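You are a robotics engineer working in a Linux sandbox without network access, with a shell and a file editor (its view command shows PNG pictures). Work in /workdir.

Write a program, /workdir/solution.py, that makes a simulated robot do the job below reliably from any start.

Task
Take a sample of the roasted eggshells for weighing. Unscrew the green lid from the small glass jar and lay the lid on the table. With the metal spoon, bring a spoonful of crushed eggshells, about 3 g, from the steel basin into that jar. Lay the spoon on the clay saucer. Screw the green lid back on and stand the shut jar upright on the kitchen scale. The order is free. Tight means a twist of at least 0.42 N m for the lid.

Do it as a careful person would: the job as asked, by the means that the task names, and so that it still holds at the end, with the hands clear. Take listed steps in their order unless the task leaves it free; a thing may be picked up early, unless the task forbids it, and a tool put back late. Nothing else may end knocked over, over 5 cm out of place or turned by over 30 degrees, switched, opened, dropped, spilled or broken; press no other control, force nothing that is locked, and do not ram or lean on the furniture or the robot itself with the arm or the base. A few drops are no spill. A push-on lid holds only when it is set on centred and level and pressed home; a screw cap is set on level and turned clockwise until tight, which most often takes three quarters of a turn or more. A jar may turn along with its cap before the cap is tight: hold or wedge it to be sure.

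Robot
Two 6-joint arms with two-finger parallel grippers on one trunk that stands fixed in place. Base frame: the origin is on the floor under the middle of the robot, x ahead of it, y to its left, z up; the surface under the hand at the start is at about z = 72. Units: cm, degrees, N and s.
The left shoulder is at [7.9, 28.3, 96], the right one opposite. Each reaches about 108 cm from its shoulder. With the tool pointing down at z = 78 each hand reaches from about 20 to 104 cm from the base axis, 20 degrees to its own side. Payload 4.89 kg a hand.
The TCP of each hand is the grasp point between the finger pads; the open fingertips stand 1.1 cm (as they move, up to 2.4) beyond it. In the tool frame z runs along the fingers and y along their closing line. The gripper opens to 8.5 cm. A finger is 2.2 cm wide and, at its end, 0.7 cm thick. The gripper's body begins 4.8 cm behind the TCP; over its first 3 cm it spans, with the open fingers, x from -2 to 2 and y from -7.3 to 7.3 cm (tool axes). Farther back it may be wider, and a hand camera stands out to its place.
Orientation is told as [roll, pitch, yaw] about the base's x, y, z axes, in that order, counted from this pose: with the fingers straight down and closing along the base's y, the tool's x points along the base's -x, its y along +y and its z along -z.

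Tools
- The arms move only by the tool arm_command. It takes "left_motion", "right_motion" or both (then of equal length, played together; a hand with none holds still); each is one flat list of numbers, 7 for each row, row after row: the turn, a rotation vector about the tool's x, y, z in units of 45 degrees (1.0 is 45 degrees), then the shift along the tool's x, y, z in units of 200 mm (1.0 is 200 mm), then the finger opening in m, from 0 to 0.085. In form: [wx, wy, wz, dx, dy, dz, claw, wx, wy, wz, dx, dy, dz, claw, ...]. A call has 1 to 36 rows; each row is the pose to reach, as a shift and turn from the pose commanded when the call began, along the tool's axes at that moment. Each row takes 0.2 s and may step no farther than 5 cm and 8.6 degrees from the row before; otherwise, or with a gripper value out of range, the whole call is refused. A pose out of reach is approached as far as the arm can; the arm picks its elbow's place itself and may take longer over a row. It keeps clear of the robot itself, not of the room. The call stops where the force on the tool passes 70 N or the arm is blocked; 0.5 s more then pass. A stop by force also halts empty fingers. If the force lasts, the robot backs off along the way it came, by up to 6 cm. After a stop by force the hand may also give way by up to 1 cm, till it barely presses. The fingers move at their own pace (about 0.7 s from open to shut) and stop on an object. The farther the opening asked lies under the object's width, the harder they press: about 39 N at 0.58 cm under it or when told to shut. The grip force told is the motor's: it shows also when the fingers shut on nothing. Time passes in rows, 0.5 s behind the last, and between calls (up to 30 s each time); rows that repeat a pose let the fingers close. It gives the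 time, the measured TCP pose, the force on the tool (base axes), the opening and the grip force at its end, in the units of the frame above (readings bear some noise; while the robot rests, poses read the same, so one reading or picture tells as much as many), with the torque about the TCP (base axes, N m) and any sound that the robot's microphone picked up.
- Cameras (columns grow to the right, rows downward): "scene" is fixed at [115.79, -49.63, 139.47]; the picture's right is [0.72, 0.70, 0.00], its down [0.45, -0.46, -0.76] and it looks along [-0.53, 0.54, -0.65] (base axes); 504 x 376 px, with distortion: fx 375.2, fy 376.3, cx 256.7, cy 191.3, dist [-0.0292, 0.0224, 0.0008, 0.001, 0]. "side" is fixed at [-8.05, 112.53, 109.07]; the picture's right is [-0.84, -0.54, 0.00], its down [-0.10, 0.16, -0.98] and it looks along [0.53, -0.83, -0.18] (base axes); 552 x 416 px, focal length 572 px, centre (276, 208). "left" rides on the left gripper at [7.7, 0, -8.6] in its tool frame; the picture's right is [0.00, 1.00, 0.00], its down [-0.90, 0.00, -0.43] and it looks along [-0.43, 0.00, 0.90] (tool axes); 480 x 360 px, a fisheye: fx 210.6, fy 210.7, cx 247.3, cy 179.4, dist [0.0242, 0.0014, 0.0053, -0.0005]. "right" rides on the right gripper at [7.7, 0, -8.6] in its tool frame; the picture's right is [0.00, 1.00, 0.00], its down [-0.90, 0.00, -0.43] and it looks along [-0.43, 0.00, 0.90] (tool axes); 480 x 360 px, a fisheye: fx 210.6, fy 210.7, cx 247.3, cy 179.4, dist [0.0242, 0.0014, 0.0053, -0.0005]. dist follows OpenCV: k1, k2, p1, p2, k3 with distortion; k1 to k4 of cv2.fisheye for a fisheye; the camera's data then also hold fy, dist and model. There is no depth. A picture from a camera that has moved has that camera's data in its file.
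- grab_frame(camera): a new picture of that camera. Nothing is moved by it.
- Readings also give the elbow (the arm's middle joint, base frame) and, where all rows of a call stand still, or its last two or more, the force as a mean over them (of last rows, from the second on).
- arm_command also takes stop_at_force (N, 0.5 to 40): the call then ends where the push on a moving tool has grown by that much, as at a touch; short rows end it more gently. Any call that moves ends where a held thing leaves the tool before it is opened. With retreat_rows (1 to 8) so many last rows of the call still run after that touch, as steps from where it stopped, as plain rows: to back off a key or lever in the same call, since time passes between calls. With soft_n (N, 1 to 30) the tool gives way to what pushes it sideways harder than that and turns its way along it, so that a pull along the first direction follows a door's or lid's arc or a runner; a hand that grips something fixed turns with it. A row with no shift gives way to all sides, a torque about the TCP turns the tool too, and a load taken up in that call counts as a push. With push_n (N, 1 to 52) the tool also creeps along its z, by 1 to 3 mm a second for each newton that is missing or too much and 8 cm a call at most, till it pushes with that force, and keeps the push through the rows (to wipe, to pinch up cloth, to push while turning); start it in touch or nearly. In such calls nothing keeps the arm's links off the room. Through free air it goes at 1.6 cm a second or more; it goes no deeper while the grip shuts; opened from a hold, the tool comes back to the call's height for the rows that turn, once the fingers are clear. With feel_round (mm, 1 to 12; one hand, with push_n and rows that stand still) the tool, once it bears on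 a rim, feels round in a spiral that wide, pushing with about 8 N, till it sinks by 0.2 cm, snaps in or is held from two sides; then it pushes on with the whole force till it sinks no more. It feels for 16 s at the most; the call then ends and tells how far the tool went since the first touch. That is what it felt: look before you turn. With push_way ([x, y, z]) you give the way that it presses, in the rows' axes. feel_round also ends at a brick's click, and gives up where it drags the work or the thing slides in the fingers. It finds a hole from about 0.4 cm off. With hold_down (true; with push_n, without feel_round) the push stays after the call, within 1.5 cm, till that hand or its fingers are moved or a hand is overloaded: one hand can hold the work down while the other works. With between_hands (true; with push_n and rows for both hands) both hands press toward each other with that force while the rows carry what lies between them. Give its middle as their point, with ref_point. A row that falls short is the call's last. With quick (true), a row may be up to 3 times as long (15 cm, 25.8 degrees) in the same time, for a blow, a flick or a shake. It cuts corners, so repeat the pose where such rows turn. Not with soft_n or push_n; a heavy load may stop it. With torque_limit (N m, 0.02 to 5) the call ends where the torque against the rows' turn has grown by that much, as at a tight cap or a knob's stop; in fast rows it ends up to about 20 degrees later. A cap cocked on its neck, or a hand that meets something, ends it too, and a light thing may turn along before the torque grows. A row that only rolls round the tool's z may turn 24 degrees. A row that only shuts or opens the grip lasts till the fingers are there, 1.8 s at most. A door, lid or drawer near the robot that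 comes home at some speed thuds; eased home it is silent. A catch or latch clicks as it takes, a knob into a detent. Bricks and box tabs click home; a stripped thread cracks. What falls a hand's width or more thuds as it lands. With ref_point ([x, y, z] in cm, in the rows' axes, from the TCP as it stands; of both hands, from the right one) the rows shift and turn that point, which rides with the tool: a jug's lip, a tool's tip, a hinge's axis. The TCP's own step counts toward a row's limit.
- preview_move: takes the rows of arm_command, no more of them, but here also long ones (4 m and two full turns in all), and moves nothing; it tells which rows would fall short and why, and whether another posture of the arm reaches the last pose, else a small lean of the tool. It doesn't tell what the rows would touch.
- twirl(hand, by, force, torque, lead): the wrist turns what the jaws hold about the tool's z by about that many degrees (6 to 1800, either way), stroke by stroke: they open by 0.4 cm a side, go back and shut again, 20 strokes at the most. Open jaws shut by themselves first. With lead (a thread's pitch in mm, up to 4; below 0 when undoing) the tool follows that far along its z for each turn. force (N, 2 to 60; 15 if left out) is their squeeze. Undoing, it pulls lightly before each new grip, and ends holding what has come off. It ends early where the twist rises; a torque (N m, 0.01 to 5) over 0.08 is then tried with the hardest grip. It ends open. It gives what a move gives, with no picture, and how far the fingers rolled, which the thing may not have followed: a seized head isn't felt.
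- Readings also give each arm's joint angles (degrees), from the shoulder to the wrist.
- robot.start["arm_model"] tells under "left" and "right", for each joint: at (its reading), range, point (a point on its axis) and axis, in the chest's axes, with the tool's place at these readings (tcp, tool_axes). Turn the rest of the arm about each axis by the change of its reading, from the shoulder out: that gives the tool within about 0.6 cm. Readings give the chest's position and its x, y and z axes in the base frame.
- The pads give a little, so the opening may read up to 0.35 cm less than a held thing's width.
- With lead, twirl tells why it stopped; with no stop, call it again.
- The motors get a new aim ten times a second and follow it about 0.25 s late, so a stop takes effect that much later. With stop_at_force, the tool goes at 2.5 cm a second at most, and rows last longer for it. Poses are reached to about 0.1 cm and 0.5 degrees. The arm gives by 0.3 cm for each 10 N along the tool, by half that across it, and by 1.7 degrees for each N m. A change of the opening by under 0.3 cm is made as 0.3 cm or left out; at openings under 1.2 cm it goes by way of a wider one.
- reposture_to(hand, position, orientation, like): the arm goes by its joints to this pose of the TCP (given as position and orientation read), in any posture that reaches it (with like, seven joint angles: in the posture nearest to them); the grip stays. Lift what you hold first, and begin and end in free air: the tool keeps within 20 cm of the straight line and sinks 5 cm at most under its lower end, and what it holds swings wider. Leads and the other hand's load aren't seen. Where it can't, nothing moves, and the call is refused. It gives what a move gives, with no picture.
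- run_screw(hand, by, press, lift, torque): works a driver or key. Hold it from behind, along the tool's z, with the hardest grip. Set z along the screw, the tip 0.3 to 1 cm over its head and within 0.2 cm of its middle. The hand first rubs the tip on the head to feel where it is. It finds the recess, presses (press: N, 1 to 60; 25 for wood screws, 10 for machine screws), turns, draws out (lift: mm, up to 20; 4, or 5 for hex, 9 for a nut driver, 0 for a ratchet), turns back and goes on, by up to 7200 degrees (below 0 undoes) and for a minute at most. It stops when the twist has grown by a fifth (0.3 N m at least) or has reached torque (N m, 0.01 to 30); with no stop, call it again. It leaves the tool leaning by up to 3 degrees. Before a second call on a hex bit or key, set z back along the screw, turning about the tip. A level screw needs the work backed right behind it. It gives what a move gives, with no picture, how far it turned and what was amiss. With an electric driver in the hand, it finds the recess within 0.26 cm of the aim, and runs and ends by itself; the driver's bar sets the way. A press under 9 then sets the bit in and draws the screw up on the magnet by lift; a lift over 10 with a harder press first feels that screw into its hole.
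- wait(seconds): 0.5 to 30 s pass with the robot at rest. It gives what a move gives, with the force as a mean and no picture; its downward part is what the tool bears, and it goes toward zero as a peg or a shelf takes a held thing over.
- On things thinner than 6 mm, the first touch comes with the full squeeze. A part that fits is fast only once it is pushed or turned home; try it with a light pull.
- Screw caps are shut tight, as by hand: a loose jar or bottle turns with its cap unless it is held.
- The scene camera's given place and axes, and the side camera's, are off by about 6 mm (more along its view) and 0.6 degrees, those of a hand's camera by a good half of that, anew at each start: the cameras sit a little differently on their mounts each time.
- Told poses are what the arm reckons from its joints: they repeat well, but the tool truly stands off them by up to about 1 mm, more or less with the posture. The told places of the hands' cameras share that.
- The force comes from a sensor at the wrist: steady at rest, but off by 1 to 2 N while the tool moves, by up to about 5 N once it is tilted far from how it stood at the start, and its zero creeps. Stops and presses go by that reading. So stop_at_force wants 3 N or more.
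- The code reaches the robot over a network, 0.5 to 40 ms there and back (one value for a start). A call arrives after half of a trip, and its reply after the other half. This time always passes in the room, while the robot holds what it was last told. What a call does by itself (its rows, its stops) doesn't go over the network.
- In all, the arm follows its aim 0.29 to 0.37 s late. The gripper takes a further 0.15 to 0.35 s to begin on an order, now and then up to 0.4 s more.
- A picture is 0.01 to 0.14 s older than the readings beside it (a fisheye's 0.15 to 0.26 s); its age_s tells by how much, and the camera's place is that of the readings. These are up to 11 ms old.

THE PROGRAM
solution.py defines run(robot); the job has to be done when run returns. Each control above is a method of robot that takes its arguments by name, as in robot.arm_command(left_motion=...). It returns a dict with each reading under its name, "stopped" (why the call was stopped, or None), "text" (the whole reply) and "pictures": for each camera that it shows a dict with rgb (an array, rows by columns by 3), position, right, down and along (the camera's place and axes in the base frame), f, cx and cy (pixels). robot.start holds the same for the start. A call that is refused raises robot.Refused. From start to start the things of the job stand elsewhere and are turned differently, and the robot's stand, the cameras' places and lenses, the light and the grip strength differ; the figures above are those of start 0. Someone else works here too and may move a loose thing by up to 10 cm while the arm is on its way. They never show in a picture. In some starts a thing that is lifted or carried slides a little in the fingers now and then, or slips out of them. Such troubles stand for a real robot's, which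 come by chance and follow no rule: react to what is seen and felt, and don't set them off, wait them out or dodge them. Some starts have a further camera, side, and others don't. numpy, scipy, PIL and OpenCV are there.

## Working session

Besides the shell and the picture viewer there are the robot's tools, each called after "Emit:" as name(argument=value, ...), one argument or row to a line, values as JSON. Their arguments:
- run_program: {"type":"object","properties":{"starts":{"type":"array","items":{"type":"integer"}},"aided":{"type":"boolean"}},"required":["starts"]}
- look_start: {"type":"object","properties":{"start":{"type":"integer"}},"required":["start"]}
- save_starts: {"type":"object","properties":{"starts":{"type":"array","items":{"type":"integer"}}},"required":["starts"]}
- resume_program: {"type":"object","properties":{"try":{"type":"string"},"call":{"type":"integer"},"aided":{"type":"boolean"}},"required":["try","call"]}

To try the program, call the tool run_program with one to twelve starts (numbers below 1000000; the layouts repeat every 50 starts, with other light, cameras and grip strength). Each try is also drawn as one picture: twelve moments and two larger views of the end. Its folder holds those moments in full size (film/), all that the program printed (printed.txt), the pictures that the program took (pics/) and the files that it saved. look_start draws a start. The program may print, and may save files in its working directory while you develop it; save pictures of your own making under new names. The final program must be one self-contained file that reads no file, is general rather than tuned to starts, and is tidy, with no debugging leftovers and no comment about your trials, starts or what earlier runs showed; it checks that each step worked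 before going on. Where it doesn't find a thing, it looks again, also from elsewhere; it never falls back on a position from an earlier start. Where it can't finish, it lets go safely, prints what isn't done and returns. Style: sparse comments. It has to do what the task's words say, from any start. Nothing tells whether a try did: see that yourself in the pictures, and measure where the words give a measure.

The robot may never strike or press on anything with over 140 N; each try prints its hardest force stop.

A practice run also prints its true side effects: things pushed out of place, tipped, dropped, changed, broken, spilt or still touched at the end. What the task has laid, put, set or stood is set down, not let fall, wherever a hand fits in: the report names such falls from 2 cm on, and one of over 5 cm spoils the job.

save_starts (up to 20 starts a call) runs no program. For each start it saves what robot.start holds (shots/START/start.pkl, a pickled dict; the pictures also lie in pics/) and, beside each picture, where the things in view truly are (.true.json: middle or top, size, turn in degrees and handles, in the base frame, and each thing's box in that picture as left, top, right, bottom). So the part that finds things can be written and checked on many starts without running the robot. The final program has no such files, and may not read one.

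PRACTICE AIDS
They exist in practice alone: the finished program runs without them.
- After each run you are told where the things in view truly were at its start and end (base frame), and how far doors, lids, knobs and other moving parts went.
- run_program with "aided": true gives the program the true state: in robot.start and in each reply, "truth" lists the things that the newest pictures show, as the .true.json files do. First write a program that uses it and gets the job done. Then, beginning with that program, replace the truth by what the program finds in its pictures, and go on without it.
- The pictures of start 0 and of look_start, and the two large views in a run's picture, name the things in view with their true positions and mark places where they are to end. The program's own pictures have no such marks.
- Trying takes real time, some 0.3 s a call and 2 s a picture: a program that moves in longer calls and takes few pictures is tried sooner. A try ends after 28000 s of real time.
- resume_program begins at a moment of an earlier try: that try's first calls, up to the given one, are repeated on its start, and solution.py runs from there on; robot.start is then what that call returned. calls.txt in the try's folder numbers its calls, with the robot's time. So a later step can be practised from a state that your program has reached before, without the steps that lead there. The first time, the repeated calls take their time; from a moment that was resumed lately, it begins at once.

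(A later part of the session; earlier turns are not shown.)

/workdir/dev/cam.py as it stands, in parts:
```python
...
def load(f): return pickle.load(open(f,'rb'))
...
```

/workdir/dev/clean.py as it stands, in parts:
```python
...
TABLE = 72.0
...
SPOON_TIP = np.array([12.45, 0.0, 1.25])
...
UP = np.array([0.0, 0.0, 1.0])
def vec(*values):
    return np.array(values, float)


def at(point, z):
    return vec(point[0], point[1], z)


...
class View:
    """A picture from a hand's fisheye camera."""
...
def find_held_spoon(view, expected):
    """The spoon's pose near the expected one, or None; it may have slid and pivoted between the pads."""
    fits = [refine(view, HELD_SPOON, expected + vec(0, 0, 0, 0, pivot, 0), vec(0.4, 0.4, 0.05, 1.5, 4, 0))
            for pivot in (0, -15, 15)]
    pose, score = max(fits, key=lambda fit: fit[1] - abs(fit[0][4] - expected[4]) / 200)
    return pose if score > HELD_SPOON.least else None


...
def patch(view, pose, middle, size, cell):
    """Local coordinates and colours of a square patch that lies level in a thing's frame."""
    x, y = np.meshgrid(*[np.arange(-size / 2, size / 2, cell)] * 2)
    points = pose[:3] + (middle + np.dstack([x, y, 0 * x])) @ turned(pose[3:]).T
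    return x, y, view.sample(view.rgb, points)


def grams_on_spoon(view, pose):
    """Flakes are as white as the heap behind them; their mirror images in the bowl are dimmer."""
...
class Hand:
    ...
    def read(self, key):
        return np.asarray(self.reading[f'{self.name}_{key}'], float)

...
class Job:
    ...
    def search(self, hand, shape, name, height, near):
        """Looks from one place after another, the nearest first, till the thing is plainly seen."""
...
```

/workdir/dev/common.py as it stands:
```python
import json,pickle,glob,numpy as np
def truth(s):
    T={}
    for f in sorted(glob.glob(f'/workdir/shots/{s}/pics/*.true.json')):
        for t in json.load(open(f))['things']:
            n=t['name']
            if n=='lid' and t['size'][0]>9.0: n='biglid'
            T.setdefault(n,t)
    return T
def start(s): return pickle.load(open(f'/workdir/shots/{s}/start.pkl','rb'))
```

View /workdir/dev/m2.png

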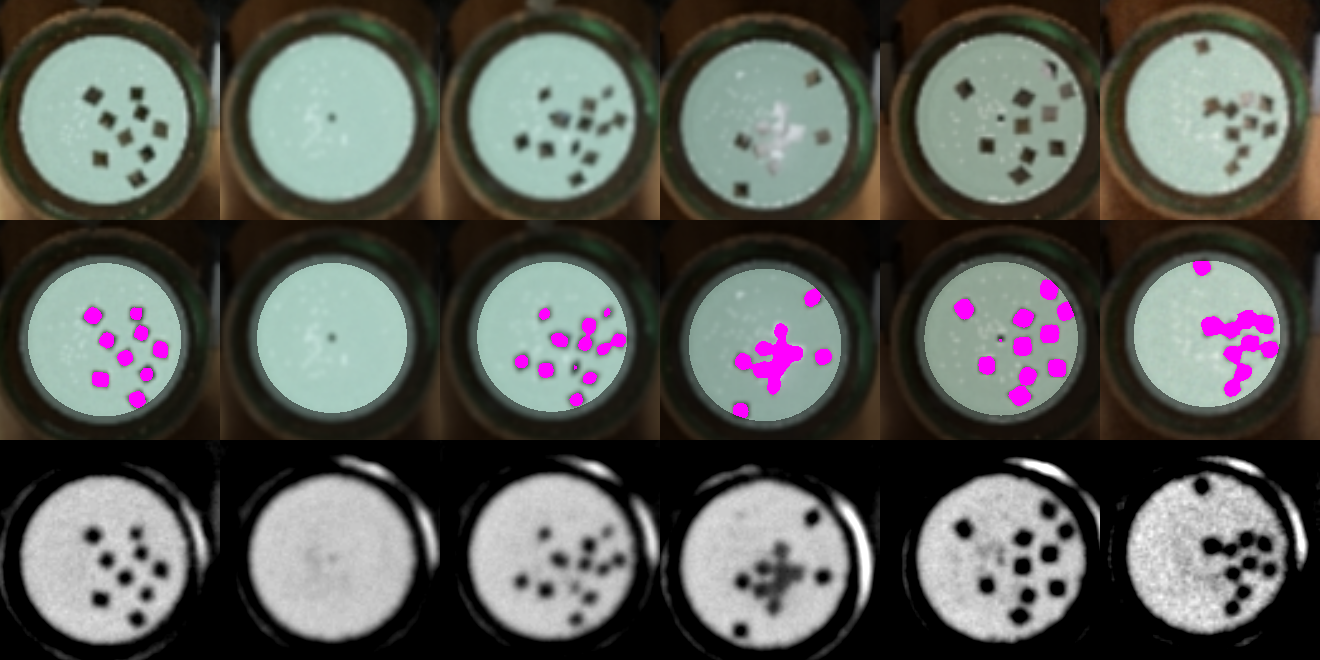

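View /workdir/dev/m.png

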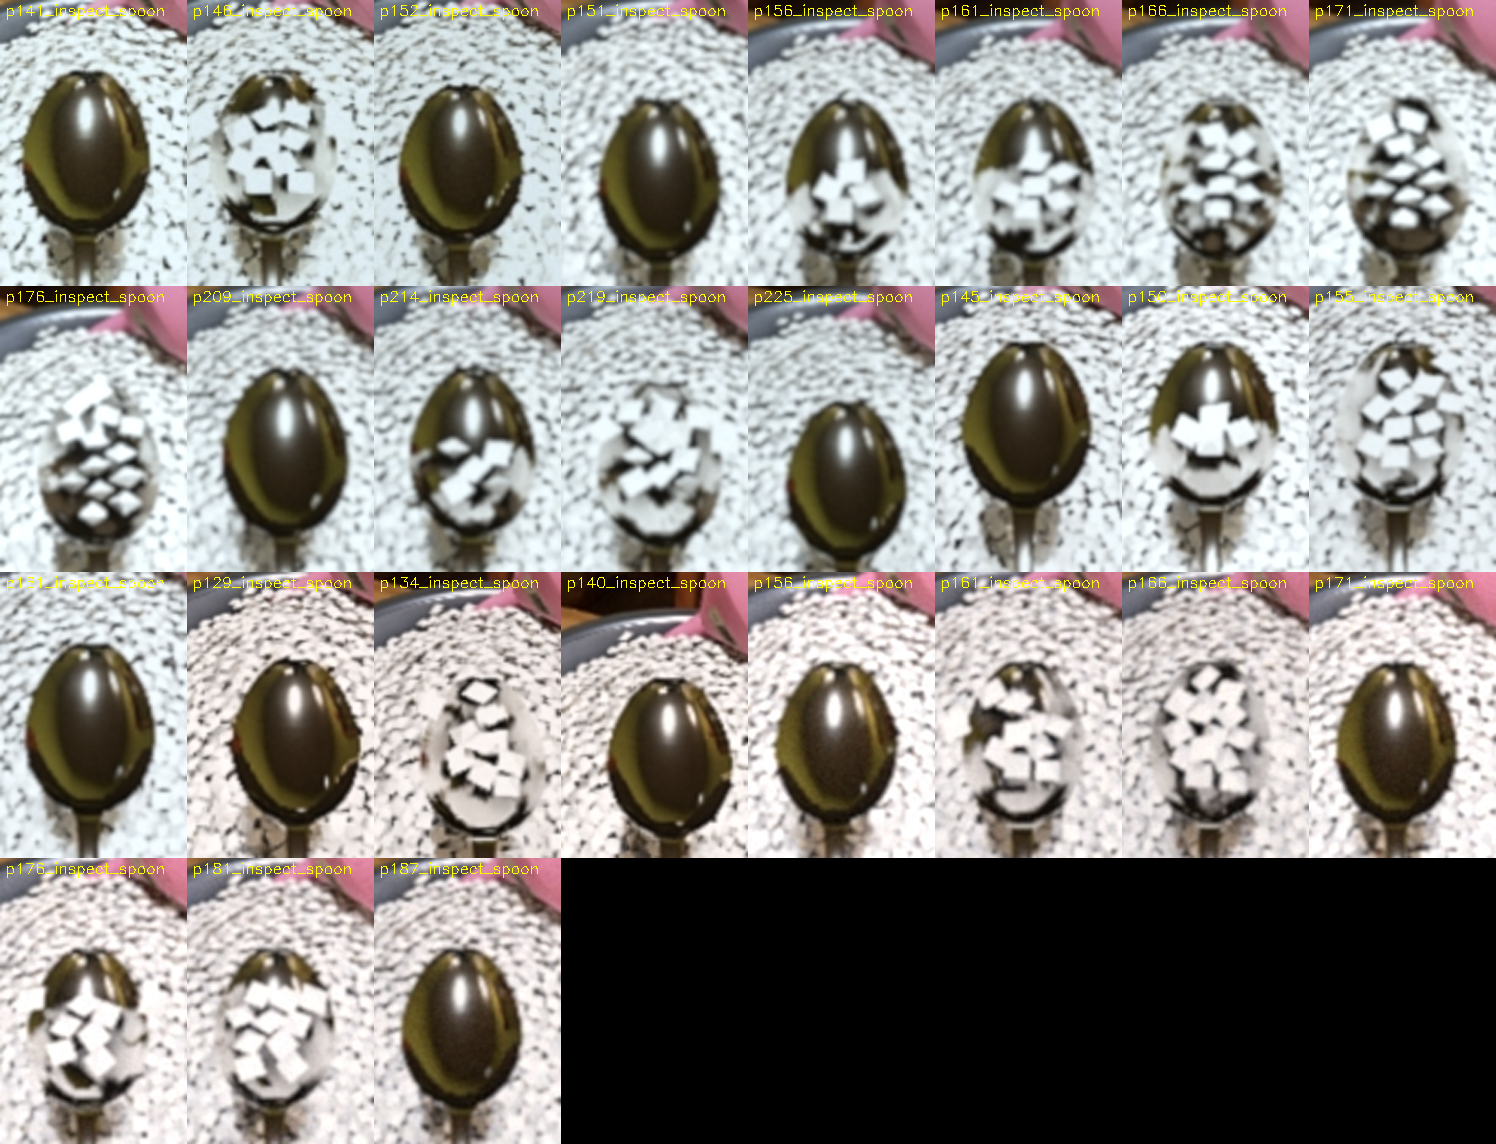

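```bash
cd /workdir/dev; cat > t.py <<'E'
import sys,pickle,glob; sys.path.insert(0,'/workdir/dev')
from clean import *
np.set_printoptions(precision=2,suppress=True,linewidth=200)
for f in sys.argv[1:]:
    p=pickle.load(open(f,'rb')); v=View(p)
    cell=0.08
    x,y,c=patch(v,vec(*at(v.position,TABLE),0,0,0),0.8*UP,11,cell)
    c=ndimage.gaussian_filter(c,(0,1.5,1.5))
    mid=np.hypot(x,y)<3
    green,light=(l/np.percentile(l[mid],65) for l in (c[1]-c[0],c[1]))
    lab,n=ndimage.label((green>.5)&(light>0.7))
    bottom=lab==1+np.bincount(lab.ravel())[1:].argmax()
    (cx,cy),r=cv2.minEnclosingCircle(np.float32(np.c_[x[bottom],y[bottom]]))
    lack=(1-green+np.abs(1-light)*.7)*(np.hypot(x-cx,y-cy)<r-0.35)
    out=[]
    for i in range(16):
        k=lack.argmax(); out.append(lack.flat[k]); lack[np.hypot(x-x.flat[k],y-y.flat[k])<0.8]=0
    print(f[8:26],'r %.2f'%r,np.array(out))
E
python3 t.py ../runs/0*/p*look_into_jar.pkl
cat > t2.py <<'E'
import sys,pickle,glob,re; sys.path.insert(0,'/workdir/dev')
from clean import *
lab={'11/146':11,'2/156':6,'2/161':7,'2/166':9,'2/171':11,'2/176':14,'2/214':5,'2/219':13,'25/150':4,'25/155':10,'3/134':10,'31/161':9,'31/166':13,'31/176':8,'31/181':10}
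for s in (11,2,25,3,31):
    L=open(f'../runs/011_start{s}/printed.txt').read().split('\n')
    for i,l in enumerate(L):
        if l.endswith('inspect_spoon PIC'):
            n=int(l.split()[0]); v=View(pickle.load(open(f'../runs/011_start{s}/p{n}_inspect_spoon.pkl','rb')))
            pose=np.array(re.search(r'\[(.*?)\]',L[i+1]).group(1).split(),float)
            k=f'{s}/{n}'
            if k not in lab: P=find_held_spoon(v,pose); cam=v.position
            pose=P+vec(*(v.position-cam),0,0,0)
            cell=.04
            x,y,colour=patch(v,pose,vec(9.45,0,SPOON_TIP[2]),8,cell)
            radius=np.hypot(x/3,y/(1.92*(1-x/30))); white=colour.min(0); white=white/np.percentile(white[radius>1.15],90); bowl=radius<.93
            print(k,lab.get(k,0),'white %.1f'%(grams_on_spoon(v,pose)/.375),'cover',*['%.2f'%(white[bowl]>t).mean() for t in (.4,.5,.6)],'mean %.2f'%white[bowl].mean(), 'closed',*['%.2f'%cv2.morphologyEx(np.uint8((white>.5)&bowl),cv2.MORPH_CLOSE,cv2.getStructuringElement(cv2.MORPH_ELLIPSE,(k,k)))[bowl].mean() for k in (15,25)])
E
python3 t2.py
```

```text
011_start11/p160_l r 4.15 [1.54 1.49 1.44 1.42 1.4  1.4  1.38 1.34 1.3  0.09 0.09 0.09 0.08 0.08 0.08 0.07]
011_start2/p189_lo r 4.07 [0.32 0.18 0.14 0.13 0.13 0.13 0.11 0.11 0.1  0.1  0.09 0.09 0.09 0.08 0.08 0.08]
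011_start2/p234_lo r 4.08 [1.29 1.24 1.21 1.19 1.16 1.15 1.13 1.1  1.02 1.02 0.73 0.72 0.13 0.13 0.1  0.1 ]
011_start25/p169_l r 4.14 [1.5  1.34 1.31 1.27 0.86 0.84 0.83 0.82 0.79 0.78 0.19 0.18 0.15 0.13 0.12 0.12]
011_start3/p149_lo r 4.16 [1.91 1.87 1.77 1.76 1.74 1.73 1.68 1.63 1.51 1.28 0.59 0.28 0.19 0.18 0.18 0.16]
011_start31/p195_l r 3.97 [2.08 1.86 1.67 1.64 1.6  1.58 1.56 1.56 1.49 1.33 0.33 0.19 0.19 0.18 0.18 0.16]
11/141 0 white 0.4 cover 0.10 0.07 0.06 mean 0.20 closed 0.09 0.12
11/146 11 white 7.8 cover 0.78 0.73 0.67 mean 0.69 closed 0.83 0.92
11/152 0 white 0.2 cover 0.09 0.06 0.05 mean 0.19 closed 0.08 0.08
2/151 0 white 0.3 cover 0.10 0.07 0.06 mean 0.19 closed 0.09 0.10
2/156 6 white 5.1 cover 0.64 0.57 0.50 mean 0.57 closed 0.67 0.76
2/161 7 white 5.7 cover 0.73 0.66 0.59 mean 0.63 closed 0.77 0.85
2/166 9 white 4.6 cover 0.71 0.62 0.52 mean 0.60 closed 0.81 0.87
2/171 11 white 2.3 cover 0.63 0.53 0.44 mean 0.54 closed 0.73 0.81
2/176 14 white 2.4 cover 0.61 0.52 0.42 mean 0.52 closed 0.69 0.82
2/209 0 white 0.5 cover 0.11 0.08 0.06 mean 0.20 closed 0.10 0.11
2/214 5 white 2.7 cover 0.47 0.40 0.34 mean 0.46 closed 0.52 0.65
2/219 13 white 9.3 cover 0.92 0.87 0.81 mean 0.79 closed 0.99 0.99
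2/225 0 white 0.0 cover 0.10 0.07 0.05 mean 0.18 closed 0.09 0.09
25/145 0 white 0.4 cover 0.10 0.07 0.06 mean 0.19 closed 0.09 0.10
25/150 4 white 4.3 cover 0.53 0.48 0.43 mean 0.52 closed 0.57 0.64
25/155 10 white 9.6 cover 0.89 0.83 0.76 mean 0.77 closed 0.94 1.00
25/161 0 white 0.3 cover 0.09 0.06 0.05 mean 0.18 closed 0.08 0.09
3/129 0 white 0.0 cover 0.08 0.06 0.04 mean 0.17 closed 0.07 0.08
3/134 10 white 7.6 cover 0.85 0.80 0.74 mean 0.72 closed 0.94 0.95
3/140 0 white 0.0 cover 0.08 0.06 0.05 mean 0.17 closed 0.07 0.08
31/156 0 white 0.4 cover 0.11 0.08 0.06 mean 0.20 closed 0.10 0.14
31/161 9 white 7.2 cover 0.78 0.72 0.66 mean 0.69 closed 0.87 0.92
31/166 13 white 10.5 cover 0.91 0.86 0.79 mean 0.78 closed 0.97 0.99
31/171 0 white 0.4 cover 0.10 0.07 0.06 mean 0.19 closed 0.09 0.13
31/176 8 white 5.5 cover 0.69 0.62 0.55 mean 0.61 closed 0.73 0.88
31/181 10 white 8.6 cover 0.83 0.76 0.69 mean 0.72 closed 0.85 1.00
31/187 0 white 0.2 cover 0.10 0.07 0.05 mean 0.19 closed 0.09 0.10
```

```bash
cd /workdir/runs; grep -B2 -h "left the tool" */printed.txt | cut -c1-260 | grep -v "^Trying" | head -40; cd ../dev; python3 -c "
from common import *
T=truth(0)
for k in T: print(k,T[k]['centre'],T[k]['size'],T[k].get('foot_top_z'))"; cat ../runs/012_start34/printed.txt | head -20
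```

```text
296 weigh_jar>carry_jar t 427.3 r [58.34, 16.97, 83.21] [0.1, 0.2, 0.0] F [-0.2, -0.4, 0.1] Tz 0.01 w 8.52 0.1 !! ["right joints allow a turn about the tool's z of: [130.0, -210.0]"]
297 weigh_jar>carry_jar t 429.4 r [58.38, 17.02, 83.24] [0.0, 0.2, -0.1] F [0.4, -0.2, 0.4] Tz 0.02 w 7.08 37.3 !! ["right joints allow a turn about the tool's z of: [130.0, -210.0]"]
298 weigh_jar>carry_jar t 431.4 r [58.52, 9.48, 86.82] [0.2, 0.2, 0.0] F [0.0, 0.3, 0.3] Tz 0.0 w 0.0 25.2 !! ["right joints allow a turn about the tool's z of: [140.0, -200.0]", 'stopped in row 6 (right hand): the held thing left the tool; the commanded pose 
--
313 weigh_jar>carry_jar t 446.4 r [58.31, 15.03, 83.26] [0.2, 0.2, 0.0] F [-0.2, -0.2, 0.0] Tz 0.02 w 8.52 0.1 !! ["right joints allow a turn about the tool's z of: [130.0, -210.0]"]
314 weigh_jar>carry_jar t 448.6 r [58.26, 15.08, 83.28] [0.2, 0.1, 0.0] F [-1.5, 0.3, 2.5] Tz 0.01 w 7.04 37.6 !! ["right joints allow a turn about the tool's z of: [130.0, -210.0]"]
315 weigh_jar>carry_jar t 450.2 r [58.42, 8.2, 86.96] [0.2, 0.2, 0.0] F [-0.1, -0.1, -0.2] Tz 0.0 w 5.48 2.4 !! ["right joints allow a turn about the tool's z of: [140.0, -200.0]", 'stopped in row 6 (right hand): the held thing left the tool; the commanded pos
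--
41 steady_jar>carry_jar t 36.1 l [37.13, -4.9, 83.23] [-0.2, 0.0, 0.0] F [-0.4, -0.4, -0.1] Tz -0.02 w 8.53 0.0 !! ["left joints allow a turn about the tool's z of: [210.0, -130.0]"]
42 steady_jar>carry_jar t 37.9 l [37.14, -4.86, 83.27] [-0.1, 0.0, 0.0] F [-0.7, 0.5, 0.3] Tz -0.02 w 7.16 30.9 !! ["left joints allow a turn about the tool's z of: [210.0, -130.0]"]
43 steady_jar>carry_jar t 40.4 l [43.74, 5.75, 86.96] [-0.1, 0.0, 0.0] F [-0.8, 0.3, -0.4] Tz -0.03 w 0.72 1.3 !! ["left joints allow a turn about the tool's z of: [200.0, -140.0]", 'stopped in row 9 (left hand): the held thing left the tool; the commanded pos
sample jar [60.9, 4.6, 77.4] [8.4, 8.4, 10.8] [72.0, 82.8]
spoon [49.4, 27.2, 72.9] [18.9, 3.9, 1.8] [72.0, 73.8]
steel basin [80.0, 30.0, 77.3] [36.1, 36.1, 10.6] [72.0, 82.6]
plant saucer [46.5, -21.2, 73.4] [15.0, 15.0, 2.8] [72.0, 74.8]
26 12 YYYYYYY YYYYYYY .YYYYYY .YYYYYY YYYYYYY YYYYYYY YYYYYYY YYYYYYY
26 22 YYYYYYY YYYYYYY .YYYYYY .YYYYYY .YYYYYY YYYYYYY YYYYYYY YYYYYYY
26 32 Y..Y.Y. Y..YYYY ...YYYY ...YYYY ....Y.Y ...YYYY Y..YYYY Y..YYYY
26 42 Y....YY Y....YY .....YY .....YY .....YY .....YY .....YY Y....YY
26 50 Y....YY Y....YY Y....YY .....YY .....YY .....YY .....YY Y....YY
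29 12 YYYY.Y. YYYYYYY YYYYYYY .YYYYYY ..Y.Y.Y YYYYYYY YYYYYYY YYYYYYY
29 22 YYYY.Y. YYYYYYY .YYYYYY .YYYYYY ..Y.Y.Y YYYYYYY YYYYYYY YYYYYYY
29 32 Y..Y.Y. Y..YYYY ...YYYY ...YYYY ....Y.Y ...YYYY Y..YYYY Y..YYYY
29 42 Y..YYYY Y..YYYY ...YYYY ...YYYY ...YYYY ...YYYY ...YYYY Y..YYYY
29 50 Y..YYYY Y..YYYY Y..YYYY ...YYYY ...YYYY ...YYYY ...YYYY Y..YYYY
32 12 YYYYYYY YYYYYYY YYYYYYY YYYYYYY YYYYYYY YYYYYYY YYYYYYY YYYYYYY
32 22 YYYYYYY YYYYYYY .YYYYYY .YYYYYY .YYYYYY YYYYYYY YYYYYYY YYYYYYY
32 32 Y..Y.Y. Y..YYYY ...YYYY ...YYYY ....Y.Y ...YYYY Y..YYYY Y..YYYY
32 42 Y..YYYY Y..YYYY Y..YYYY ...YYYY ...YYYY ...YYYY Y..YYYY Y..YYYY
32 50 Y..Y.Y. Y..YYYY Y..YYYY ...YYYY ....Y.Y ...YYYY ...YYYY Y..YYYY
[[6.0, 42.0, 0.0], [5.87, 28.2, 0.0], [5.87, 28.2, 0.0], [20.57, 41.17, 39.92], [58.54, 40.82, 30.19], [58.42, 28.12, 30.19], [68.42, 28.03, 20.19]]Traceback (most recent call last):
  File "<string>", line 4, in <module>
    for k in T: print(k,T[k]['centre'],T[k]['size'],T[k].get('foot_top_z'))
                        ~~~~^^^^^^^^^^
KeyError: 'centre'
```

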